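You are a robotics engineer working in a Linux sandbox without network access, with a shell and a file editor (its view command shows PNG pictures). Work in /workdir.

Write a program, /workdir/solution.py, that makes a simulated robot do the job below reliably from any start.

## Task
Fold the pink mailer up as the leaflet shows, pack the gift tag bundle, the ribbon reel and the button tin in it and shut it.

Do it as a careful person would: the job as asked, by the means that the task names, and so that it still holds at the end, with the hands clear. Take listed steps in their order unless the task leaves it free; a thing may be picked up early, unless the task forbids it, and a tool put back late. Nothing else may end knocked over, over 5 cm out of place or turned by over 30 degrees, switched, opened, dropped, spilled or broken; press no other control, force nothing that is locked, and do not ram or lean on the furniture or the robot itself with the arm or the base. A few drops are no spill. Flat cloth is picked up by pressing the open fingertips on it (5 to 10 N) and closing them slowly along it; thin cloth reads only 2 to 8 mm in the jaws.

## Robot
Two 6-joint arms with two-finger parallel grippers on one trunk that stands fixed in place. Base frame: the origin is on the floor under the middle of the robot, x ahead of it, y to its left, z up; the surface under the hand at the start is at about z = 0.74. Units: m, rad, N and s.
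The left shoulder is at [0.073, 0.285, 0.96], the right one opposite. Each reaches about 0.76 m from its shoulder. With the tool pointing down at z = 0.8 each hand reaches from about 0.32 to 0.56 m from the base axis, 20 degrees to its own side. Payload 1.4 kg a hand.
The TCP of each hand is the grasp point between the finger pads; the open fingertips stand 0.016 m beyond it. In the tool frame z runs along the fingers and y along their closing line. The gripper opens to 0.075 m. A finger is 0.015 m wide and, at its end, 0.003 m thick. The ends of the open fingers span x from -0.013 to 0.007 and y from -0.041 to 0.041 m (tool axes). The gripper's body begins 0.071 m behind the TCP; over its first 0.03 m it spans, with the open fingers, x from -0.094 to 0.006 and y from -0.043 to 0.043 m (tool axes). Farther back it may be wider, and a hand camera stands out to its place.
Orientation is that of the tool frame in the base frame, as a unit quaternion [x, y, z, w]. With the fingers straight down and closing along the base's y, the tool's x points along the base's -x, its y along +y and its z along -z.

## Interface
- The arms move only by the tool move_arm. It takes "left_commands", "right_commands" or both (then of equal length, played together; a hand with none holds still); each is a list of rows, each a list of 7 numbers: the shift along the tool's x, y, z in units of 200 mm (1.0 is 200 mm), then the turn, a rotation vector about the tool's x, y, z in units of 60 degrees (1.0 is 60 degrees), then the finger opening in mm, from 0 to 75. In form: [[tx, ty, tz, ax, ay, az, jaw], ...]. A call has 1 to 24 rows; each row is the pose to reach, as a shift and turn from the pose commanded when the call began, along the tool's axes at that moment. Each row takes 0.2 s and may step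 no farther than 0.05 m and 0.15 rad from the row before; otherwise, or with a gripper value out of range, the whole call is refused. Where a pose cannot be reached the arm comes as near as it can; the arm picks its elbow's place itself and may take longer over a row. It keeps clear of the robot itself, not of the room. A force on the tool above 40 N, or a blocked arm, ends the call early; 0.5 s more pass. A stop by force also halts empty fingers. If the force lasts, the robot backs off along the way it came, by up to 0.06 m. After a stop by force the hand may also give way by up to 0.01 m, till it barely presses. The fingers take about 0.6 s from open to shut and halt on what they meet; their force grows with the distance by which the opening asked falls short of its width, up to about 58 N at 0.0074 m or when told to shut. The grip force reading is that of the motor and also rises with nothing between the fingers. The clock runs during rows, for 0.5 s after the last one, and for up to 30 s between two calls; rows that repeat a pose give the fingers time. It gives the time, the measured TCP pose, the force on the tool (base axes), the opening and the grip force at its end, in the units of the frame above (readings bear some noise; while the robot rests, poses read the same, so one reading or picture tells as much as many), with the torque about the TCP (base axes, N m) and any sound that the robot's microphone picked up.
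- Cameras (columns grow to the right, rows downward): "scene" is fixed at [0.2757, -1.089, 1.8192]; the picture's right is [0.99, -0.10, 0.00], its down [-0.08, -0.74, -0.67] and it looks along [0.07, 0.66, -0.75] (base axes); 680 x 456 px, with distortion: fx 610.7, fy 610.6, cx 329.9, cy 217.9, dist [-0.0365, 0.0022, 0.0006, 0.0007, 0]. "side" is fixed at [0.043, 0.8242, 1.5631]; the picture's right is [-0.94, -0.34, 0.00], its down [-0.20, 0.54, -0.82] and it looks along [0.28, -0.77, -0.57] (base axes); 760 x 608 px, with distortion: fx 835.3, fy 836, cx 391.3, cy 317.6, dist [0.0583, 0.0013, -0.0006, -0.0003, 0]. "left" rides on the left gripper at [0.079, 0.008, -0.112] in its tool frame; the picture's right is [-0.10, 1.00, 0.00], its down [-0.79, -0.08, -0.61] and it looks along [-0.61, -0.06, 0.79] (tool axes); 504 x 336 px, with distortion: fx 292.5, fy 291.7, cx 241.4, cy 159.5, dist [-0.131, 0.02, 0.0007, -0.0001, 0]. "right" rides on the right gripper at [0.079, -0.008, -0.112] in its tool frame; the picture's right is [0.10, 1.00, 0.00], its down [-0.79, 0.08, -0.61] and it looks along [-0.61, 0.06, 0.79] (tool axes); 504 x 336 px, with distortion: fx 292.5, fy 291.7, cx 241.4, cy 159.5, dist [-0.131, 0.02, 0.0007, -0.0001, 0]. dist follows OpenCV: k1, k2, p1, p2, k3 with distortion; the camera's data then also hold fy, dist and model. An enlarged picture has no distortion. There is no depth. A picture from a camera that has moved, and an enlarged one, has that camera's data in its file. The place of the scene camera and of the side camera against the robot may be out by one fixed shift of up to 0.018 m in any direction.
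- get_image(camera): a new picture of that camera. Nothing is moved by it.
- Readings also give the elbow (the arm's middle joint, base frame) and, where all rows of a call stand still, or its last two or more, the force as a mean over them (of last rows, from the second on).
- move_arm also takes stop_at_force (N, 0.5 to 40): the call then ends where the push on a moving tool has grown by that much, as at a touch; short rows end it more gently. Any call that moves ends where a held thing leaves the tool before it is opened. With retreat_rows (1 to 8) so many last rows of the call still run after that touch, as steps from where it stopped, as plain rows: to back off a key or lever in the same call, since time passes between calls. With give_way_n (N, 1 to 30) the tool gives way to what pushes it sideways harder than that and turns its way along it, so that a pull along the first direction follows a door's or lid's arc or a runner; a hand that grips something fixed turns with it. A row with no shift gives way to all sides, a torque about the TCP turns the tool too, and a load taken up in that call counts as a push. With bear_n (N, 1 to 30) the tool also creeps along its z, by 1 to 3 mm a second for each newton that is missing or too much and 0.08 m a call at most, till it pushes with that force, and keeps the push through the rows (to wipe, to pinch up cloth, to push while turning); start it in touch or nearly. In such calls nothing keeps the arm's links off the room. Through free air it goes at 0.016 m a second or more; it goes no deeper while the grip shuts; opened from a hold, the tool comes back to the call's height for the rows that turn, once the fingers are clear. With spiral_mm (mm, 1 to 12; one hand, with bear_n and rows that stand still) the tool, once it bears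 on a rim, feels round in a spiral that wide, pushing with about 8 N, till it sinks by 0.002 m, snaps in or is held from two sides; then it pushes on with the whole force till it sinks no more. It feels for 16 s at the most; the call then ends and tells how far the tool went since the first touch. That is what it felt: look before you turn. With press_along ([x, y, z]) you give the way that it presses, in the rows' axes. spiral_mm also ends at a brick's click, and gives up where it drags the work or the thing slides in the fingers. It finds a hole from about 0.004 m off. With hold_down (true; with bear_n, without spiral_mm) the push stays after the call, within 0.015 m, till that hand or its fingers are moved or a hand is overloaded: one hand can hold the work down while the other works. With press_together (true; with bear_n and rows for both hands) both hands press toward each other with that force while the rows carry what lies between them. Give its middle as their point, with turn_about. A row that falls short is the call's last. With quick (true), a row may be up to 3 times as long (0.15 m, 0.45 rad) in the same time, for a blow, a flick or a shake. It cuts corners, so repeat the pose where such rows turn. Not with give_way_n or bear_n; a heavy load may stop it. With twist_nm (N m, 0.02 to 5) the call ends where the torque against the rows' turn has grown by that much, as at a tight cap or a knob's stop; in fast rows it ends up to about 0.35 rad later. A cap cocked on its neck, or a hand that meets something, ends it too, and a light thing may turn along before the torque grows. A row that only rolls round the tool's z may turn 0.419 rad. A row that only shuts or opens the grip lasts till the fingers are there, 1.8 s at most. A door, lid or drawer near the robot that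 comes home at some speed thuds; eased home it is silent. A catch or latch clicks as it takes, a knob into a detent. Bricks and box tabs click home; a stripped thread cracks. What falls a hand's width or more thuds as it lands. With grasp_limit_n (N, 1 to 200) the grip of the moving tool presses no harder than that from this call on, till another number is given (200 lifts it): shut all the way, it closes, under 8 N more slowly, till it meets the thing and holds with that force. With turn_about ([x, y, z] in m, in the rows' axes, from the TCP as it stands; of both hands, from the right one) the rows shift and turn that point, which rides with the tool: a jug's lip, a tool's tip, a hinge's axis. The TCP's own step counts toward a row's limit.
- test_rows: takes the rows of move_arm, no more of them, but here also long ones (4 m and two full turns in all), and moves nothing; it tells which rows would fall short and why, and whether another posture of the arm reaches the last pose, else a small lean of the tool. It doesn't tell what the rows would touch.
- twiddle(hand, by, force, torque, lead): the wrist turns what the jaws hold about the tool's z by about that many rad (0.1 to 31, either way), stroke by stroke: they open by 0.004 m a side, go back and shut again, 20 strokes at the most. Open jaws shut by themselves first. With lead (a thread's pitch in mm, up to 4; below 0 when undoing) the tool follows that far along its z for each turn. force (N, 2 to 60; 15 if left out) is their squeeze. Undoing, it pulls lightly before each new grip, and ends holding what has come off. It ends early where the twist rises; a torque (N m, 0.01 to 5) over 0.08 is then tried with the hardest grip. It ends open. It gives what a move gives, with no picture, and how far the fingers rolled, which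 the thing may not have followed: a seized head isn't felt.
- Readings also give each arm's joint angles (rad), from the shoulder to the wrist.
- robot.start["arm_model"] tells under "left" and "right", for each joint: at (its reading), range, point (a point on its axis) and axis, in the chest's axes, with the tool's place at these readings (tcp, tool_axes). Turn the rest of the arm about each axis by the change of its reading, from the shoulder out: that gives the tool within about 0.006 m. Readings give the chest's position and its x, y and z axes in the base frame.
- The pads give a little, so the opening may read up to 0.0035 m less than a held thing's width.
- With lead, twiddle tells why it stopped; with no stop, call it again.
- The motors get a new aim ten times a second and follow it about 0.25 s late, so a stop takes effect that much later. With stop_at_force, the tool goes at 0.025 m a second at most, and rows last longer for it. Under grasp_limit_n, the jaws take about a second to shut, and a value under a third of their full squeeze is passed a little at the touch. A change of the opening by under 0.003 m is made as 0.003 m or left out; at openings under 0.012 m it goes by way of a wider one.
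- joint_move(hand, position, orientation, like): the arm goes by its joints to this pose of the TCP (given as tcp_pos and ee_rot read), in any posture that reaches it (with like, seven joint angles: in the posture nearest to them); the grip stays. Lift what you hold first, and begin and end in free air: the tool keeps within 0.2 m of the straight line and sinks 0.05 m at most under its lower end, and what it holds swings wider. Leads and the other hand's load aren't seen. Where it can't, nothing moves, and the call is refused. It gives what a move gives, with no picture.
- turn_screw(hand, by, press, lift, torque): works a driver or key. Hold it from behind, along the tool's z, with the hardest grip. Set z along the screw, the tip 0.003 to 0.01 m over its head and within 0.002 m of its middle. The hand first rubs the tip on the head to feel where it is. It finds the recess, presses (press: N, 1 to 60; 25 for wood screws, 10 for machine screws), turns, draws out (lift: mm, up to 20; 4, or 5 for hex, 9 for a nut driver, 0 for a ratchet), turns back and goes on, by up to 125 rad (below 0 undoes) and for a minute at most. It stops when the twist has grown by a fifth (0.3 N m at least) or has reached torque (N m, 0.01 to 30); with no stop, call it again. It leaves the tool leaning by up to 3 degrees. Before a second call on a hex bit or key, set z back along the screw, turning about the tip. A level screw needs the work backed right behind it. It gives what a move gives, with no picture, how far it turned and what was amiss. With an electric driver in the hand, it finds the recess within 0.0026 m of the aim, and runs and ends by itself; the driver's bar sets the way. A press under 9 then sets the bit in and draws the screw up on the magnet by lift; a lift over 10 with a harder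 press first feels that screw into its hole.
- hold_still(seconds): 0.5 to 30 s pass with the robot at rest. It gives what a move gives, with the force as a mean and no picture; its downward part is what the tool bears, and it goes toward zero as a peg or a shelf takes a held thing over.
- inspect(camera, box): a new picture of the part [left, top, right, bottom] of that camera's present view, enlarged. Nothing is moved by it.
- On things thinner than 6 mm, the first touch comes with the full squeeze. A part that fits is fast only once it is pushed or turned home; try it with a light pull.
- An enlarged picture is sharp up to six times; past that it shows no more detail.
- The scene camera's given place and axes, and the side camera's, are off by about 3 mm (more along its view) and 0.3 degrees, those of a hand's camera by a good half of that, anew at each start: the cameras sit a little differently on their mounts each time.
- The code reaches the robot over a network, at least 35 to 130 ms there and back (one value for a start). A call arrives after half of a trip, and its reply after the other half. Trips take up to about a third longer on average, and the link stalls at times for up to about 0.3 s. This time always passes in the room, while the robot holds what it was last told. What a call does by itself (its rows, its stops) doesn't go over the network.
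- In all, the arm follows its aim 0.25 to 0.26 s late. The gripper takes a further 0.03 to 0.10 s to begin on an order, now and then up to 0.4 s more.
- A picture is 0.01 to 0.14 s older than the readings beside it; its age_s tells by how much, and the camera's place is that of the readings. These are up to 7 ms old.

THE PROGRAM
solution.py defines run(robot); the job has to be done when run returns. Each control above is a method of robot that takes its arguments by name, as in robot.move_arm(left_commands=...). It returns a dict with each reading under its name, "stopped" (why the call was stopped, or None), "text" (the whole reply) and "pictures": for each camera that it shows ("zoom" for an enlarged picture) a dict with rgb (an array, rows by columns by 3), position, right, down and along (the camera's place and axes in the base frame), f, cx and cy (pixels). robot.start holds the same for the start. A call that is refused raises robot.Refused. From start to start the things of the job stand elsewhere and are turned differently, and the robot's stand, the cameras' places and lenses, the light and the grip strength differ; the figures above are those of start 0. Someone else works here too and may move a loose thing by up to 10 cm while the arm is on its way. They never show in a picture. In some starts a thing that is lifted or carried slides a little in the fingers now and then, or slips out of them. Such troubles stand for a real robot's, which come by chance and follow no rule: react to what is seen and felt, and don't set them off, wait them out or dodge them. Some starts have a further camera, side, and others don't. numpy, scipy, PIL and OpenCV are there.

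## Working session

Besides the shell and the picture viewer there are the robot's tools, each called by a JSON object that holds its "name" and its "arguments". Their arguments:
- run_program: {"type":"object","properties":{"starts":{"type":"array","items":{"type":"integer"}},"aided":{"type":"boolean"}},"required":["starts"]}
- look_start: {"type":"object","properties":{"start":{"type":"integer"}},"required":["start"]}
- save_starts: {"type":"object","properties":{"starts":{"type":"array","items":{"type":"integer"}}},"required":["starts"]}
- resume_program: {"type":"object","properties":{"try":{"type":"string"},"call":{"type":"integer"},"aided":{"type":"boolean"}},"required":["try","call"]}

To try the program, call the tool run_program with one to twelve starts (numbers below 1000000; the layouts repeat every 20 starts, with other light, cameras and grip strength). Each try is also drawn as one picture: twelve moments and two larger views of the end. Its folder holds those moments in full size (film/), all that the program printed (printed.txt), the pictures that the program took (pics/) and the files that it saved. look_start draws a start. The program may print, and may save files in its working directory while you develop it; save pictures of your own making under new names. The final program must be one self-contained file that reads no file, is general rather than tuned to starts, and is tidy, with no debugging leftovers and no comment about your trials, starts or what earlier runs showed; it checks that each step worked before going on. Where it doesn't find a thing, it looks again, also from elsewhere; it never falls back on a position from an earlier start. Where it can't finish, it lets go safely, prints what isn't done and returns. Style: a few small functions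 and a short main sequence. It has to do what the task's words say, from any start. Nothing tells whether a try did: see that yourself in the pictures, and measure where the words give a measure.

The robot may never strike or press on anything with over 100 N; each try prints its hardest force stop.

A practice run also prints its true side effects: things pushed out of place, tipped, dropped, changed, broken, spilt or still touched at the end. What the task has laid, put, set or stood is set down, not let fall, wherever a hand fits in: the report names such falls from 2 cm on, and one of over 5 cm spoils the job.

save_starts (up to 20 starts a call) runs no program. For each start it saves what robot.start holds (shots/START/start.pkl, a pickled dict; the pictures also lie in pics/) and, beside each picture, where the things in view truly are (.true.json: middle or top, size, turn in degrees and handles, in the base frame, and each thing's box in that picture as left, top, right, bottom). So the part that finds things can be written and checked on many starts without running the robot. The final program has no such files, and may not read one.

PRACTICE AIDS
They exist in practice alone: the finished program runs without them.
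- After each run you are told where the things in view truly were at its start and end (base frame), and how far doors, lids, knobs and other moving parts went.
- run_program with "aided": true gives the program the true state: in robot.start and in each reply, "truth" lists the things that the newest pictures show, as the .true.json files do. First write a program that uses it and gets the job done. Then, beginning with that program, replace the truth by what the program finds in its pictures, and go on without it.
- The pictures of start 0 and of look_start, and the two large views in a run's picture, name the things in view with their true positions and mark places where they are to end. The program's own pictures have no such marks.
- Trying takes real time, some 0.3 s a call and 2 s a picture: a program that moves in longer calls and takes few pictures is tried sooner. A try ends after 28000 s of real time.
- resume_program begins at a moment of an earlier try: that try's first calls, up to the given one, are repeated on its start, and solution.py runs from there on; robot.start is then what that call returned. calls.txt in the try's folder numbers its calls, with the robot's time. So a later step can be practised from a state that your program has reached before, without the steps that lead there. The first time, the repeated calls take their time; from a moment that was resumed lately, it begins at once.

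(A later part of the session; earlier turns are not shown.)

```bash
cd /workdir; cat dev/job.py
```

```text
def turned(arm, yaw=0, ahead=0, inward=0):
    """Fingers down, the wide side turned by yaw from ahead to the other arm, then pointing ahead and to the other arm."""
    return rot(-Y, ahead) @ rot(X, -arm.sign * inward) @ rot(Z, -arm.sign * yaw) @ DOWN


def cs(deg):
    return np.cos(np.radians(deg)), np.sin(np.radians(deg))


def polar(r, deg):
    return r * np.array(cs(deg))


class Job:
    """The mailer's place and folds, and the moves on it. Places are in mm in the mailer's frame, v toward the arm's own side."""

    def at(self, arm, p, yaw=0, ahead=0, inward=0, finger=0):
        """The tool pose that has the fingertips' middle, or a point so many mm along the jaws from it, at p."""
        mirror = np.array([1, arm.sign, 1]) / 1000
        return self.B @ pose(mirror * p, turned(arm, yaw, ahead, inward)) @ pose(-mirror * Y * finger)

    def park(self, arm):
        return easy(arm, np.array([0.34, self.B[1, 3] / 2 + 0.28 * arm.sign, 0.88]), -30 * arm.sign, 10)

    def wrench(self, T, force, p):
        """The load at the fingertips of the pose T when the tool pushes with force (mailer's axes) through the point p."""
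        F = self.B[:3, :3] @ force
        return np.r_[F, np.cross(app(self.B, np.divide(p, 1000)) - T[:3, 3], F)]

    def flip(self, arm, p, yaw, way, side, width, tilt):
        """Starts a fold on the flat blank: one fingertip presses at p, the other takes the panel's edge and swings it up."""
        def place(z, t, w):
            return self.at(arm, (*p, z), yaw, *np.multiply(way, t), finger=side * w / 2)

        def press(T):
            return self.wrench(T, -17 * Z, (p[0], p[1] * arm.sign, 0))
        rig, wide = self.rig, width + 6
        rig.move({arm: [place(60, -4, wide), place(25, -4, wide)]}, jaw={arm: wide}, free=True)
        self.look([arm])
        rig.move({arm: place(12, -4, wide)})
        rig.settle([arm])
        rig.move({arm: place(2, -4, wide)}, step=0.006)
        rig.move({arm: arm.goal}, push={arm: press(arm.goal)})
        rig.play({arm: [arm.qc] * 2}, {arm: [0, 0]}, grasp_limit_n=9)
        w0 = arm.width
        path = [place(2, t, width - 4) for t in (-2, *range(0, tilt, 3), tilt)]
        rig.move({arm: path}, push={arm: [press(T) for T in path]}, wait=2, grasp_limit_n=13)
        held = arm.width
        print('   flip w %.1f -> %.1f' % (w0, held), rig.reply[arm.side + '_gripper_force'])
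        rig.play({arm: [arm.qc]}, {arm: [held + 8]})
        rig.move({arm: [arm.goal, arm.goal @ pose([0, 0, -0.03]), place(70, tilt / 2, width)]}, step=0.02, grasp_limit_n=200)

    def hold(self, arm, p, lean, force=15):
        """Pins the mailer to the table with the shut fingertips."""
        def place(z):
            return self.at(arm, (*p, z), *lean)
        self.rig.move({arm: [place(100), place(35)]}, jaw={arm: 0}, free=True)
        self.rig.move({arm: place(5)}, step=0.006)
        self.rig.move({arm: place(5)}, push={arm: -force * Z})
        where(self.rig, self.B, arm, 'hold')

    def let_go(self, arm):
        self.rig.move({arm: [pose([0, 0, z]) @ arm.goal for z in (0, 0.015, 0.09)]}, step=0.02)

    def raise_base(self, arm, holder, top=75):
        """Starts the back crease: with the back wall pinned, the base is swung up by the front wall's raised edge."""
        def place(u, z):
            return self.at(arm, (u, 25, z), 90, 10, 30)

        def behind(back, front=27):
            edge = np.array([51.3, 1.5]) + polar(102.6, 180 - back) + polar(53.4, 180 - back - front) + polar(4.5, 270 - back - front)
            return place(*(edge - polar(12, 180 - max(back + front, 73))))
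        rig = self.rig
        self.hold(holder, (90, 40), (90, 0, 30))
        rig.move({arm: [place(-114, 70), place(-114, 25)]}, jaw={arm: 0}, free=True)
        rig.move({arm: place(-112, 6)}, step=0.008)
        angles = np.linspace(0, top, 11)
        arc = [behind(a) for a in angles]
        rig.move({arm: arc}, push={arm: [self.B[:3, 0] * f for f in np.interp(angles, (0, 15, 75), (1, 2, 3))]}, step=0.01, wait=8)
        where(rig, self.B, arm, 'pushed')
        back = [pose(self.B[:3, 0] * -0.012) @ T for T in arc[:3:-1]]
        rig.move({arm: back + [self.at(arm, (-75, 70, 150), 90, 5, 35)]}, step=0.02)
        self.let_go(holder)
        self.angles.update(back=0.65 * (top - 14.5), base=0.65 * (top - 14.5))

    def grip(self, arm, panel, angles, p, heading, face, B=None):
        """The tool pose with the fingers along a panel's two faces, their tips at its flat place p and pointing by heading."""
        z = np.r_[cs(heading), 0] * [1, arm.sign, 1]
        y = -face * arm.sign * Z
        return (self.B if B is None else B) @ frames(angles)[panel] @ pose(np.array([p[0], p[1] * arm.sign, 1.5]) / 1000, np.c_[np.cross(y, z), y, z])

    def on_front(self, arm, front, base=0, B=None):
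        return self.grip(arm, 'front', {'front': front, 'base': base}, (-76, 42), -38, -1, B)

    def pinch(self, arm, T, around, out, width):
        """Brings the open fingers from the side out to the pose around, and shuts them on the way to T."""
        rig = self.rig
        rig.move({arm: [pose(out * 0.085) @ around, pose(out * 0.045) @ around]}, jaw={arm: width}, free=True)
        rig.move({arm: around}, step=0.012)
        where(rig, self.B, arm, 'around')
        rig.move({arm: T}, jaw={arm: 0}, step=0.003, wait=3, grasp_limit_n=200)
        where(rig, self.B, arm, 'shut')

    def release(self, arm, out):
        self.rig.move({arm: arm.goal}, jaw={arm: 22}, wait=1)
        self.rig.move({arm: [pose(out * d) @ arm.goal for d in (0.04, 0.08)]}, step=0.02)

    def slide(self, arm, B):
        """Slides the mailer over the table by a pinched wall."""
        self.rig.move({arm: [T @ inv(self.B) @ arm.goal for T in divide(self.B, [B], 0.02, 0.1)]})
        self.B = B

    def bend(self, arm, pose_at, start, top, brace):
        """Turns a pinched wall from start to top and back to its new rest; the base bears on the table at brace."""
        def load(a, rest):
            moment = 0.0075 * max(0, min(a - rest, 0.32 * a + 10))
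            return self.wrench(pose_at(a), -moment / 0.103 * Z, brace) + self.wrench(pose_at(a), -1.5 * Z, np.multiply(brace, [-1, 1, 1]))
        up = np.linspace(start, top, 12)[1:]
        self.rig.move({arm: [pose_at(a) for a in up]}, push={arm: [load(a, 20) for a in up]}, wait=20)
        where(self.rig, self.B, arm, 'bent');print('      turn err',np.degrees(self.B[:3,:3].T@logm(arm.tip()[:3,:3]@arm.goal[:3,:3].T)).round(1),self.rig.reply[arm.side+'_wrist_torque'])
        self.rig.move({arm: arm.goal}, push={arm: arm.load - np.r_[3 * Z, 0, 0, 0]})
        self.rig.robot.hold_still(seconds=15)
        snap(self.eyes, self.B, 'bent', 'scene')
        rest = 0.57 * top
        down = np.linspace(top, rest, 6)[1:]
        self.rig.move({arm: [pose_at(a) for a in down]}, push={arm: [load(a, rest) for a in down]})
        return rest

    def fold_front(self, arm, B):
        base, rest = self.angles['base'], self.angles['front']
        front = max(rest, 78 - base)
        T, mid = self.on_front(arm, front, base), self.on_front(arm, (front + 3 * rest) / 4, base)
        self.pinch(arm, T, pose(mid[:3, 3], T[:3, :3]), unit(Z - 0.45 * self.B[:3, 0]), 26 + (front - rest) / 2)
        self.rig.move({arm: [self.on_front(arm, front + s * (90 - front), (1 - s) * base, blend(self.B, B, s)) for s in np.linspace(0, 1, 8)[1:]]}, step=0.02)
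        self.B = B
        self.angles['base'] = 0
        self.angles['front'] = self.bend(arm, lambda a: self.on_front(arm, a), 90, 156, (51, 40 * arm.sign, 0))

    def fold_back(self, arm, holder):
        ear = 'back ear' + arm.side[0].upper()

        def pose_at(a):
            return self.grip(arm, ear, {'back': a, ear: np.interp(a, (35, 90, 130, 158), (22, 3, -12, -36))}, (80, 112), -126, 1)
        rest = self.angles['back']
        T, mid = pose_at(rest), self.grip(arm, ear, {'back': rest, ear: 5}, (80, 112), -126, 1)
        self.pinch(arm, T, pose(mid[:3, 3], T[:3, :3]), unit(-mid[:3, 2] + 0.15 * Z), 28)
        snap(self.eyes, self.B, 'shut', 'scene')
        self.release(holder, Z)
        self.rig.move({holder: self.park(holder)}, free=True)
        self.angles['back'] = self.bend(arm, pose_at, rest, 158, (-51, 90 * arm.sign, 0))
        self.release(arm, -arm.goal[:3, 2])

    def hold_front(self, arm, B):
        """Pinches the upright front wall and slides the mailer to B by it."""
        T = self.on_front(arm, self.angles['front'])
        self.pinch(arm, T, T, Z, 26)
        self.angles['front'] = 90
        self.rig.move({arm: self.on_front(arm, 90)})
        self.slide(arm, B)
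        self.rig.move({arm: arm.goal}, push={arm: -3 * Z})
        self.holder, self.held = arm, inv(self.B) @ arm.goal

    def follow(self):
        """Notes how the mailer has moved with the hand that holds it."""
        T = self.holder.tip()
        R = rot(Z, heading(T @ inv(self.held)))
        self.B = pose(np.r_[(T[:3, 3] - R @ self.held[:3, 3])[:2], TABLE], R)

    def stroke(self, arm, path, forces, **options):
        """Pushes along a path with these forces while the other hand bears the opposite load."""
        other, T = self.holder, self.holder.goal
        back = [np.r_[-F - 3 * Z, -np.cross(P[:3, 3] - T[:3, 3], F) * [0, 0, 1]] for P, F in zip(path, forces)]
        self.rig.move({arm: path, other: [T] * len(path)}, push={arm: list(forces), other: back}, **options)

    def behind_ear(self, arm, wall, angle, out=0, up=0):
        """The pose with the shut fingertips against an ear's outside, and the way they push."""
        ear, s = wall + ' ear' + arm.side[0].upper(), 1 if wall == 'back' else -1
        T = frames({**self.angles, ear: angle})[ear]
        p = app(T, np.array([s * 62, arm.sign * (123 + out), -4]) / 1000) * [1000, 1000 * arm.sign, 1000]
        ahead = np.interp(angle, (0, 90, 155), (-14, 18, 35) if wall == 'back' else (30, 12, -10))
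        return self.at(arm, p + up * Z, -62, ahead, 31), self.B[:3, :3] @ T[:3, 2]

    def fold_ear(self, arm, wall, top=162):
        rig, ear = self.rig, wall + ' ear' + arm.side[0].upper()
        rest = self.angles.get(ear, 0)
        self.follow()
        rig.move({arm: [self.behind_ear(arm, wall, rest - 18, *more)[0] for more in ((45, 45), (20, 15), (0, 0))]}, jaw={arm: 0}, step=0.02)
        where(rig, self.B, arm, 'behind')
        angles = np.arange(rest, top, 9)
        path, ways = zip(*[self.behind_ear(arm, wall, a) for a in (*angles, top)])
        self.stroke(arm, list(path), [w * np.interp(a - rest, (0, 20, 150), (0, 0.3, 0.7)) for a, w in zip((*angles, top), ways)], step=0.006)
        self.follow()
        arm.goal = self.behind_ear(arm, wall, top)[0]
        rig.settle([arm], 0.002)
        rig.robot.hold_still(seconds=3)
        where(rig, self.B, arm, 'end')
        path = [self.behind_ear(arm, wall, a)[0] for a in (135, 115, 95, 78)] + [self.behind_ear(arm, wall, 60, 25, 25)[0]]
        self.stroke(arm, path, np.zeros((5, 3)), step=0.012)
        self.angles[ear] = 92

    # The inner fingertip's v and z, the tool's lean inward and ahead, the opening, and the push inward and down.
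    ROLL = np.array([(197, 5, 45, 12, 0, 0.5, 0), (186, 12, 45, 12, 0, 0.5, -0.5), (182, 31, 45, 14, 0, 0.5, -0.5), (171, 55, 43, 16, 10, 0.7, -0.5),
                     (154, 77, 40, 18, 30, 1, -0.3), (130, 91, 38, 20, 47, 1, 0), (101, 98, 36, 23, 60, 1.2, 0.5), (70, 98, 35, 26, 67, 1, 1),
                     (52, 83, 35, 28, 63, 1, 1.5), (44, 63, 32, 30, 60, 0, 2), (44, 43, 20, 30, 54, 0, 2.5), (50, 25, 7, 30, 45, 0, 2.5),
                     (55, 13, -3, 30, 41, 0, 2), (64, 10, -3, 30, 32, 0, 0), (75, 10, 1, 30, 20, 0, -0.5), (84.7, 11, 4, 30, 10, 0, -0.5)])

    def roll(self, arm, keys):
        path = [self.at(arm, (-6, v, z), 0, ahead, inward, -width / 2) for v, z, inward, ahead, width, _, _ in keys]
        self.stroke(arm, path, [self.B[:3, :3] @ [0, -arm.sign * k[5], -k[6]] for k in keys], step=0.007, jaw={arm: keys[:, 4]})

    def fold_side(self, arm):
        rig = self.rig
        self.follow()
        rig.move({arm: [self.at(arm, (-6, v, z), 0, 12, 45) for v, z in ((232, 60), (224, 22))]}, jaw={arm: 0}, step=0.02)
        rig.move({arm: self.at(arm, (-6, 219, 4), 0, 12, 45)}, step=0.006)
        where(rig, self.B, arm, 'beside')
        self.roll(arm, self.ROLL[:9]); self.side_snap(arm, 'over')
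        self.roll(arm, self.ROLL[9:12]); self.side_snap(arm, 'down')
        for i in range(12, 16): self.roll(arm, self.ROLL[i:i + 1]); self.side_snap(arm, 'in')
        rig.move({arm: arm.goal}, jaw={arm: 0}, wait=2); self.side_snap(arm, 'squeezed')
        rig.move({arm: arm.goal}, jaw={arm: 24}, wait=1)
        rig.move({arm: [pose([0, 0, z]) @ arm.goal for z in (0.05, 0.075)]}, step=0.02)
        self.seat_tab(arm)

    def seat_tab(self, arm):
        rig = self.rig

        def over(z):
            return self.at(arm, (0, 85.5, z), 70, 10, 15)
        self.follow()
        rig.move({arm: [over(90), over(72)]}, jaw={arm: 0}, free=True)
        rig.settle([arm])
        rig.move({arm: over(59)}, step=0.005)
        rig.move({arm: over(57)}, push={arm: -12 * Z}, wait=3); self.side_snap(arm, 'pressed')
        rig.move({arm: [over(z) for z in (57, 70, 110)]}, step=0.02)

    def side_snap(self, arm, label):
        where(self.rig, self.B, arm, label, (0, -arm.sign * arm.jaw / 2, 0))
        snap(self.eyes, self.B, label, arm.side)

    def behind_wing(self, arm, back, out=0):
        T = frames({**self.angles, 'back': back})['lid']
        p = app(T, np.array([135, arm.sign * (100 + out), -5]) / 1000) * [1000, 1000 * arm.sign, 1000]
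        return self.at(arm, p, 0, np.interp(back, (50, 100), (0, 8)), 58)

    def right_back(self, arm):
        """Pushes the back wall upright by the lid's wing."""
        rig, rest = self.rig, self.angles['back']
        rig.move({arm: [self.behind_wing(arm, a, out) for a, out in ((95, 70), (rest - 8, 50), (rest - 8, 0))]}, jaw={arm: 0}, step=0.02)
        where(rig, self.B, arm, 'behind')
        rig.move({arm: [self.behind_wing(arm, a) for a in np.linspace(rest, 97, 4)]}, step=0.01, wait=5)
        self.side_snap(arm, 'righted')
        rig.move({arm: [self.behind_wing(arm, a, out) for a, out in ((72, 0), (72, 60), (100, 80))]}, step=0.02)
        self.side_snap(arm, 'righted')

    def on_wing(self, arm, angle, out=0):
        """The pose with the shut fingertips against a wing's outside, and the way they push."""
        wing = 'wing' + arm.side[0].upper()
        give = np.interp(angle, (100, 150), (0, -5))
        T = frames({**self.angles, wing: angle, 'lid': self.angles.get('lid', 0) + give})[wing]
        p = app(T, np.array([153, arm.sign * (114 + out), -3.5]) / 1000) * [1000, 1000 * arm.sign, 1000]
        return self.at(arm, p, 70, np.interp(angle, (0, 90, 160), (-6, 20, 35)), 50), self.B[:3, :3] @ T[:3, 2]

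    def start_wing(self, arm, top=104):
        rig, wing = self.rig, 'wing' + arm.side[0].upper()

        def pose_at(angle):
            return self.grip(arm, wing, {**self.angles, wing: angle}, (160, 106), -130, 1)
        self.follow()
        rest = self.angles.get(wing, 0)
        T = pose_at(rest)
        self.pinch(arm, T, T, -T[:3, 2], 26)
        rig.move({arm: [pose_at(a) for a in np.linspace(rest, top, 9)[1:]]}, wait=4); self.side_snap(arm, 'bent')
        rig.move({arm: [pose_at(a) for a in (80, 0.55 * top)]})
        self.release(arm, -arm.goal[:3, 2]); self.side_snap(arm, 'rest')
        self.angles[wing] = 0.55 * top

    def fold_wing(self, arm, top=165):
        rig, wing = self.rig, 'wing' + arm.side[0].upper()
        rest = self.angles.get(wing, 0)
        self.follow()
        rig.move({arm: [self.on_wing(arm, a, out)[0] for a, out in ((rest - 15, 55), (rest - 25, 25), (rest - 22, 0))]}, jaw={arm: 0}, step=0.02)
        where(rig, self.B, arm, 'behind')
        angles = (*np.arange(rest, top, 9), top)
        path, ways = zip(*[self.on_wing(arm, a) for a in angles])
        forces = [w * np.interp(a, (rest, 100), (0.5, 3)) for a, w in zip(angles, ways)]
        for k in (slice(0, 6), slice(6, 99)):
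            self.stroke(arm, list(path[k]), forces[k], step=0.006); self.side_snap(arm, 'wing %d' % angles[k][-1])
        rig.robot.hold_still(seconds=2)
        path = [self.on_wing(arm, a)[0] for a in (135, 115, 95, 78)] + [self.on_wing(arm, 50, 35)[0]]
        self.stroke(arm, path, np.zeros((5, 3)), step=0.012)
        self.angles[wing] = 90

    def start_flap(self, arm):
        rig = self.rig

        def pose_at(lid, flap):
            return self.grip(arm, 'flap', {**self.angles, 'lid': lid, 'flap': flap}, (226, 40), -142, 1)
        self.follow()
        T = pose_at(self.angles.get('lid', 0), self.angles.get('flap', 0))
        self.pinch(arm, T, T, unit(Z - T[:3, 2]), 26)
        path = [pose_at(-18 * s, 96 * s) for s in np.linspace(0, 1, 9)[1:]]
        self.stroke(arm, path, [self.B[:3, 0] * f for f in np.linspace(1, 3, 8)], wait=10); self.side_snap(arm, 'bent')
        self.stroke(arm, [pose_at(-9, 75), pose_at(0, 55)], np.zeros((2, 3)))
        self.release(arm, -arm.goal[:3, 2]); self.side_snap(arm, 'rest')
        self.angles.update(lid=-2, flap=54)

    def astride(self, arm, lid, flap, lean=0, r=39, lift=0, behind=1):
        """The pose and opening with one finger behind the lid and the other's tip on the flap's outside."""
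        F = frames({**self.angles, 'lid': lid, 'flap': flap})
        R = F['lid'][:3, :3] @ rot(Y, 90 + lean) @ turned(arm, 90, 0, 30)
        tip = app(F['flap'], np.array([204 + r, 25 * arm.sign, -lift]) / 1000)
        back = F['lid'][:3, :3] @ rot(Y, lean) @ -Z
        width = (app(inv(F['lid']), tip)[2] + behind / 1000) / cs(lean)[0]
        return self.B @ pose(tip + back * width / 2, R), 1000 * width

    def fold_flap(self, arm):
        rig, rest = self.rig, self.angles['flap']
        self.follow()
        lid = self.angles.get('lid', 0)
        T, w = self.astride(arm, lid, rest, lift=12, behind=6)
        rig.move({arm: [pose(Z * 0.04) @ T, T]}, jaw={arm: w + 4}, step=0.02)
        angles = np.linspace(rest, 120, 8)
        give = np.interp(angles, (rest, rest + 10, 90, 120), (0, 5, 6, 6))
        path, widths = zip(*[self.astride(arm, lid + g, a, r=np.interp(a, (90, 120), (39, 36)), lift=np.interp(a, (60, 110), (4, 1)), behind=np.interp(a, (90, 120), (6, 1))) for a, g in zip(angles, give)])
        forces = [-Z * np.interp(a, (rest, 95, 120), (1, 4, 3.5)) for a in angles]
        self.stroke(arm, list(path), forces, step=0.006, jaw={arm: widths}); self.side_snap(arm, 'flap')

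    def on_lid(self, arm, lid, back, ahead, width):
        """The pose with one fingertip on the lid, so many mm back from its end, and the other finger in front."""
        R = rot(-Y, ahead) @ turned(arm, 90, 0, 30)
        tip = app(frames({**self.angles, 'lid': lid})['lid'], np.array([204 - back, 25 * arm.sign, -1]) / 1000)
        return self.B @ pose(tip - rot(-Y, ahead) @ X * width / 2000, R)

    def shut(self, arm):
        rig = self.rig
        for lids in ((15, 25), (35, 45), (55, 62), (70,)):
            path, widths = zip(*[self.astride(arm, a, 120, max(0, a - 42), 34, 1, 0) for a in lids])
            rig.move({arm: list(path)}, jaw={arm: widths}, push={arm: -3 * Z}, step=0.01); self.side_snap(arm, 'lid %d' % lids[-1])
        keys = np.array([(76, 33, 24, 56), (84, 33, 15, 60), (92, 33, 10, 60)])
        for k in keys:
            rig.move({arm: self.on_lid(arm, *k)}, jaw={arm: [k[3]]}, push={arm: -2.5 * Z}, step=0.006); self.side_snap(arm, 'lid %d' % k[0])
        rig.move({arm: arm.goal}, push={arm: -10 * Z}, wait=5); self.side_snap(arm, 'pressed')
        rig.move({arm: [pose([0, 0, z]) @ arm.goal for z in (0, 0.015, 0.09)]}, step=0.01); self.side_snap(arm, 'free')
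```

```bash
cd /workdir; cat dev/dbg.py dev/cal.py dev/h3.py dev/mk.sh dev/pr.sh dev/last.py dev/off.py; cat /tmp/w0.py
```

```text
from scipy.optimize import least_squares
def hand(p,yaw=0,lean=0,toward=0):
    """box-frame tip pose (mm). yaw: turn about the vertical; then the tool leans so it points 'toward' (deg azimuth) by lean."""
    d=rot(Z,toward)@X
    return pose(np.array(p,float)/1000,rot(np.cross(d,Z),lean)@rot(Z,yaw)@DOWN)
def truth_box(r):
    m=[t for t in r['truth'] if t['name']=='pink mailer']
    return pose([*m[0]['centre'][:2],0.74],rot(Z,m[0]['yaw']+90))@pose([-.0513*(1-np.cos(np.radians(m[0]['tilt']))),0,0]) if m else None
def short(n): return ''.join(w[0].upper() if w in('left','right') else w[:2] for w in n.split()[2:] if w not in('wall',))
def angles(r): return {short(t['name']):t['now'] for t in r['truth'] if 'now' in t and 'mailer' in t['name']}
T0=[]
def tell(r,label):
    s=''
    if 'truth' in r:
        m=[t for t in r['truth'] if t['name']=='pink mailer']
        if m: s='box %s tilt %s z %.0f '%(bp(truth_box(r)),m[0]['tilt'],m[0]['centre'][2]*1e3-740)
        s+=' '.join('%s=%.0f'%kv for kv in sorted(angles(r).items()) if abs(kv[1])>0.6)
    print('[%s]'%label,s)
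def snap(eyes,B,label='',cam='side',box=((-.11,.2),(-.2,.2),(0,.12))):
    if cam in SIDES: c=eyes.hand(eyes.rig.arms[SIDES.index(cam)])
    else: c=eyes.zoom(cam,app(B,[[a,b,z] for a in box[0] for b in box[1] for z in box[2]]))
    tell(eyes.last,label);return c
def where(rig,B,a,label='',at=(0,0,0)):
    print('  ',label,a.side[0],'tip',(app(inv(B)@a.tip(),np.array(at)/1000)*1000).round(1),'err',(B[:3,:3].T@(a.tip()-a.goal)[:3,3]*1000).round(1),'F',(B[:3,:3].T@a.force).round(1),'w%.1f'%a.width)
import os,copy
class Count:
    def __init__(s,robot,n=0): s.r=robot;s.n=n;s.start=robot.start;s.Refused=robot.Refused
    def __getattr__(s,k):
        f=getattr(s.r,k)
        def g(**kw):
            s.n+=1;return f(**kw)
        return g
import io
class _P(pickle.Pickler):
    def persistent_id(s,o):
        if isinstance(o,Count): return 'robot'
        if isinstance(o,type) and o.__name__ in('Arm','Rig','Eyes','Job'): return o.__name__
    def reducer_override(s,o):
        if type(o).__name__ in('Arm','Rig','Eyes','Job'): return object.__new__,(type(o),),o.__dict__
        return NotImplemented
def save(rig,name,**kw):
    with open('/workdir/ck/%s.pkl'%name,'wb') as f: _P(f).dump((rig,rig.robot.n,kw))
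    print('CHECKPOINT',name,'call',rig.robot.n)
def load(robot,name):
    c=Count(robot)
    class U(pickle.Unpickler):
        def persistent_load(s,k): return c if k=='robot' else globals()[k]
    rig,c.n,kw=U(open('/workdir/ck/%s.pkl'%name,'rb')).load()
    return rig,kw

def tilt(yaw,lu,lv):
    """turned by yaw about the vertical, then pointing lv deg toward +v and lu deg toward +u"""
    return rot(-Y,lu)@rot(X,lv)@rot(Z,yaw)@DOWN
def put(p,R,at=(0,0,0)):
    return pose(np.array(p,float)/1000,R)@pose(-np.array(at,float)/1000)
def draw(cam,B,ang,scale=1):
    im=cv2.resize(cam['rgb'][...,::-1],None,fx=scale,fy=scale).copy();m=match_edges(cam,B,ang,0.002)
    if m:
        for u,d,f in zip((project(cam,m[1])+.5)*scale-.5,m[3],m[4]): cv2.circle(im,(int(u[0]*8),int(u[1]*8)),9,(0,255,0) if f and abs(d)<.0012 else (255,0,0),-1,cv2.LINE_AA,3)
    return im
def true_blank(s):
    import json,glob
    for f in glob.glob('/workdir/shots/%d/pics/*.true.json'%s):
        d=json.load(open(f));B=truth_box({'truth':d if isinstance(d,list) else d.get('things',d)})
        if B is not None: return B
def bp(B): return '(%.1f %.1f %.1f)'%(B[0,3]*1e3,B[1,3]*1e3,np.degrees(logm(B)[2]))
def flipR(out,s,lean,tl):
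    out=np.array([*out,0.]);y=s*out;z=-Z;R0=np.c_[np.cross(y,z),y,z]
    return rot(np.cross(out,Z),tl)@rot(out,lean)@R0
def force_at(F,at):
    return lambda T:np.r_[F,np.cross(T[:3,:3]@np.array(at,float)/1000,F)]
def locate(eyes,B,ang,loose,arms,slack=(.02,.1),reaches=(0.03,0.02,0.012,0.008,0.005,0.003,0.002),label=''):
    cams=[eyes.hand(a) for a in arms]
    B,ang,sh,info,share=fit_mailer(cams,B,ang,loose,slack,reaches)
    print('   fit',bp(B),{k:round(ang[k],1) for k in loose},np.sum([(0,1),*share.values()],0));tell(eyes.last,label)
    return B,ang
def resync(rig,robot,n):
    rig.robot.n=n
    for a in rig.arms:
        a.update(robot.start);a.cmd,a.qc,a.goal=a.read.copy(),a.q.copy(),a.tip();a.jaw=a.width
def tbox(eyes,B,Bt0):
    """the true box, in the gauge in which Bt0 is B"""
    T=truth_box(eyes.last);return pose((B-Bt0)[:3,3])@T if T is not None else B
KEY={'fr':'front','ba':'back','li':'lid','tufl':'flap'}
for t in'LR': KEY.update({t+'frea':'front ear'+t,t+'baea':'back ear'+t,t+'ou':'outer'+t,t+'to':'top'+t,t+'in':'inner'+t,t+'liwi':'wing'+t})
def true_angles(r): return {**{KEY.get(k,k):v for k,v in angles(r).items()},**{'base':t['tilt'] for t in r['truth'] if t['name']=='pink mailer'}}
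def tipfix(arm,shift,B): return (B[:3,:3].T@(shift@arm.tip()-arm.tip())[:3,3]*1000).round(1)
def aided_look(self,arms,*a,**k):
    cams=[];Bt=None
    for arm in arms:
        cams.append(self.eyes.hand(arm,(0.003,0.01)));r=self.eyes.last;self.angles.update(true_angles(r));Bt=truth_box(r) if truth_box(r) is not None else Bt
    prior=self.B
    B0=self.gauge@Bt
    B,_,sh,info,share=fit_mailer(cams,B0,self.angles,{},(.005,.02),(0.012,0.008,0.005,0.003,0.002))
    tell(r,'look');print('     fit-true',bp(inv(B0)@B),'moved',bp(inv(prior)@B),'tipfix',[tipfix(a,s,B).tolist() for a,s in zip(arms,sh)],np.sum([(0,1),*share.values()],0))
    self.B=B
    with open('look%03d.pkl'%self.rig.robot.n,'wb') as f: pickle.dump(dict(cams=[{k:v for k,v in c.items() if k!='red'} for c in cams],prior=prior,B=B,B0=B0,angles=dict(self.angles)),f)
def keep(job,name): save(job.rig,name,job=job)
def take(robot,name): return load(robot,name)[1]['job']
def variant():
    f='/workdir/ck/count';n=int(open(f).read());open(f,'w').write(str(n+1));return n
def job_from(robot,name):
    rig,kw=load(robot,name);job=Job();job.rig,job.eyes,job.B,job.angles=rig,kw['eyes'],kw['B'],{}
    job.gauge=pose((kw['B']-kw['Bt'][-1])[:3,3]);return job
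Job.look=aided_look
def heading(B):
    return np.degrees(logm(B)[2])


def tilted(yaw, ahead=0, left=0):
    """Fingers down, turned by yaw, then pointing so many degrees ahead and to the left."""
    return rot(-Y, ahead) @ rot(X, left) @ rot(Z, yaw) @ DOWN


def easy(arm, p, yaw=0, lean=0):
    """The fingertip at p, leaning away from the shoulder by lean degrees, or more where the reach asks for it."""
    out = np.r_[(p - arm.points[0])[:2], 0]
    lean = np.clip((np.linalg.norm(out) + 0.5 * (p[2] - TABLE) - 0.44) / 0.0042, lean, 55)
    return pose(p, rot(np.cross(out, Z), lean) @ rot(Z, yaw) @ DOWN)


class Eyes:
    """The cameras, and what their pictures of the flat blank tell about the arms' true joint angles."""

    def __init__(self, rig):
        self.rig = rig
        self.fixed = {k: prepared(c, (0.012, 0.006), c['position']) for k, c in rig.robot.start['pictures'].items() if k not in SIDES}
        self.shift = {k: np.eye(4) for k in self.fixed}
        self.views, self.places = [], []

    def hand(self, arm, doubt=(0.002, 0.008)):
        reply = self.rig.robot.get_image(camera=arm.side)
        self.last = reply
        cam = prepared(reply['pictures'][arm.side], doubt, None)
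        cam = carried(cam, arm.true(arm.q) @ arm.mount @ inv(arm.read))
        return {**cam, 'pivot': cam['position']}

    def zoom(self, name, P, doubt=(0.001, 0.001)):
        """An enlarged picture, from a fixed camera, of the points P."""
        cam = self.fixed[name]
        size = np.array(cam['red'].shape[::-1])
        u = project(carried(cam, self.shift[name]), P).clip(0, size)
        if np.ptp(u, axis=0).min() < 20:
            return None
        self.last = self.rig.robot.inspect(camera=name, box=[int(x) for x in (*u.min(0), *u.max(0))])
        cam = carried(prepared(self.last['pictures']['zoom'], doubt, None), self.shift[name])
        return {**cam, 'pivot': cam['position']}

    def sight(self, arm):
        """Notes where the hand's camera truly is against the flat blank."""
        cam = self.hand(arm, (0.015, 0.06))
        B = self.places[-1]
        for guess in (B, find_blank([cam], B)[0]):
            _, _, (shift,), info, share = fit_mailer([cam], guess, {}, {}, (1e-6, 1e-6), (0.025, 0.016, 0.01, 0.006, 0.004, 0.002, 0.002))
            good, every = np.sum([(0, 1), *share.values()], 0)
            print('   sight', arm.side, good, every)
            if good > 50 and good > 0.5 * every:
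                T = inv(guess) @ shift @ arm.true(arm.q) @ arm.mount
                turn = np.kron(np.eye(2), guess[:3, :3])
                doubt = turn.T @ np.linalg.inv(info)[3:, 3:] @ turn + np.diag(np.repeat([0.0007, 0.003], 3) ** 2)
                self.views.append((arm, arm.q, len(self.places) - 1, T, app(inv(guess) @ shift, cam['pivot']), np.linalg.inv(np.linalg.cholesky(doubt))))
                return True
        return False

    def calibrate(self):
        """Finds the joints' offsets, the cameras' seats and the blank's places that best explain all sights."""
        arms, start = self.rig.arms, list(self.places)
        sigma = np.r_[np.tile(np.r_[0.01, 0.012, 0.012, 0.05, 0.04, 0.03, 0.012, 0.012, 0.008, [0.0016] * 3, [0.003] * 3], 2), np.tile([0.03, 0.03, 0.1], len(start))]

        def misfit(x):
            x = x * sigma
            for arm, part in zip(arms, x[:30].reshape(2, 15)):
                arm.offset, arm.seat, arm.mount = part[:6], part[6:9], nudge(part[9:], np.array([0.079, 0, -0.112]))
            self.places = [nudge(np.r_[d[:2], 0, 0, 0, d[2]], B[:3, 3]) @ B for d, B in zip(x[30:].reshape(-1, 3), start)]
            out = [x / sigma]
            for arm, q, k, T, pivot, weight in self.views:
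                D = inv(self.places[k]) @ arm.true(q) @ arm.mount @ inv(T)
                out.append(weight @ np.r_[app(D, pivot) - pivot, logm(D)])
            return np.concatenate(out)
        r = misfit(least_squares(misfit, np.zeros(len(sigma)), loss='soft_l1', f_scale=2).x)
        print('   calib', [(np.degrees(a.offset).round(1).tolist(), (a.seat * 1000).round().tolist()) for a in arms], r[len(sigma):].reshape(-1, 6).std(1).round(1), bp(self.places[-1]))
        for arm in arms:
            arm.goal = arm.tip()
        return self.places[-1]


def survey(rig, eyes, B, views):
    """Looks at the flat blank from several sides with both hands and gives its place."""
    eyes.places.append(B)
    for p, yaw, lean, left in views:
        poses = {}
        for a in rig.arms:
            T = easy(a, B[:3, 3] + np.multiply(p, [1, a.sign, 1]) / 1000, yaw * a.sign, lean)
            poses[a] = about(T[:3, 3], rot(X, -left * a.sign)) @ T
        rig.move(poses, free=True)
        for a in rig.arms:
            eyes.sight(a)
        B = eyes.calibrate()
    return B


def drag(rig, B, target):
    """Slides the flat blank over the table under two fingertips."""
    def spots(T, z):
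        return {a: easy(a, app(T, [0.02, 0.105 * a.sign, z]), 0, 25) for a in rig.arms}
    press = {a: -4 * Z for a in rig.arms}
    rig.move(spots(B, 0.03), jaw={a: 0 for a in rig.arms}, free=True)
    rig.move(spots(B, 0.003), step=0.01)
    rig.move(spots(B, 0.003), push=press)
    steps = [spots(T, 0.003) for T in divide(B, [target], 0.015, 0.1)]
    way = {a: unit((steps[-1][a] - a.goal)[:3, 3] + 1e-6) for a in rig.arms}
    rig.move({a: [s[a] for s in steps] for a in rig.arms}, push={a: press[a] + 1.5 * way[a] for a in rig.arms})
    p = [a.tip()[:3, 3] for a in rig.arms]
    rig.move(spots(target, 0.04))
    v = unit((p[0] - p[1]) * [1, 1, 0])
    return pose(np.r_[(p[0] + p[1])[:2] / 2, TABLE], np.c_[np.cross(v, Z), v, Z]) @ pose([-0.02, 0, 0])
def run(robot):
    job=take(robot,'a8');rig=job.rig;L,R=rig.arms
    job.start_flap(R)
    job.fold_flap(R)
    job.follow()
    job.release(L,unit(Z-L.goal[:3,2]));rig.move({L:job.park(L)},free=True)
    keep(job,'a9');job.side_snap(R,'alone')
    job.shut(R)
    snap(job.eyes,job.B,'','side',((-.07,.07),(-.13,.13),(0,.2)))
#!/bin/bash
cd /workdir/dev; cat core.py box.py vis.py cal.py job.py dbg.py "$@" > /workdir/solution.py
#!/bin/bash
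# compact print of the last (or given) run, dropping settled tray angles
d=$(ls -d /workdir/runs/${1}* | tail -1)
sed -E 's/ [LR](baea|frea|in|ou|to)=(8[4-9]|9[0-5])//g; s/  +/ /g; s/\[ /[/g' $d/printed.txt
import glob,sys,cv2,numpy as np
sys.path.insert(0,'/workdir/dev')
from mont import mont
d=sorted(glob.glob('/workdir/runs/*'))[-1] if len(sys.argv)<4 else glob.glob('/workdir/runs/'+sys.argv[3]+'*')[0]
f=sorted(glob.glob(d+'/pics/*%s*.png'%sys.argv[1]))[-int(sys.argv[2]):]
g=lambda i:(255*(i/255.)**0.75).astype(np.uint8)
ims=[g(cv2.imread(x)) for x in f];ims=[cv2.resize(i,None,fx=min(600/i.shape[1],450/i.shape[0]),fy=min(600/i.shape[1],450/i.shape[0]),interpolation=cv2.INTER_AREA) for i in ims]
mont(ims,'/tmp/m.png',2 if len(f)<5 else 3,1.0 if len(f)<5 else 0.8,[x.split('/')[-1][:-4] for x in f])
for f in('core','box','vis','cal','job','dbg','geo'): exec(open('/workdir/dev/%s.py'%f).read())
class FakeRobot:
    start=pickle.load(open('/workdir/shots/1/start.pkl','rb'));Refused=None
rig=Rig(FakeRobot);L,R=rig.arms
exec(open('/workdir/dev/off.py').read())
job=Job();job.rig=rig;job.B=B=pose([.42,0,TABLE])
tray={'front':90,'back':89.5};
for t in 'LR': tray.update({'front ear'+t:90,'back ear'+t:90,'outer'+t:90,'top'+t:90,'inner'+t:90})
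job.angles=tray
```

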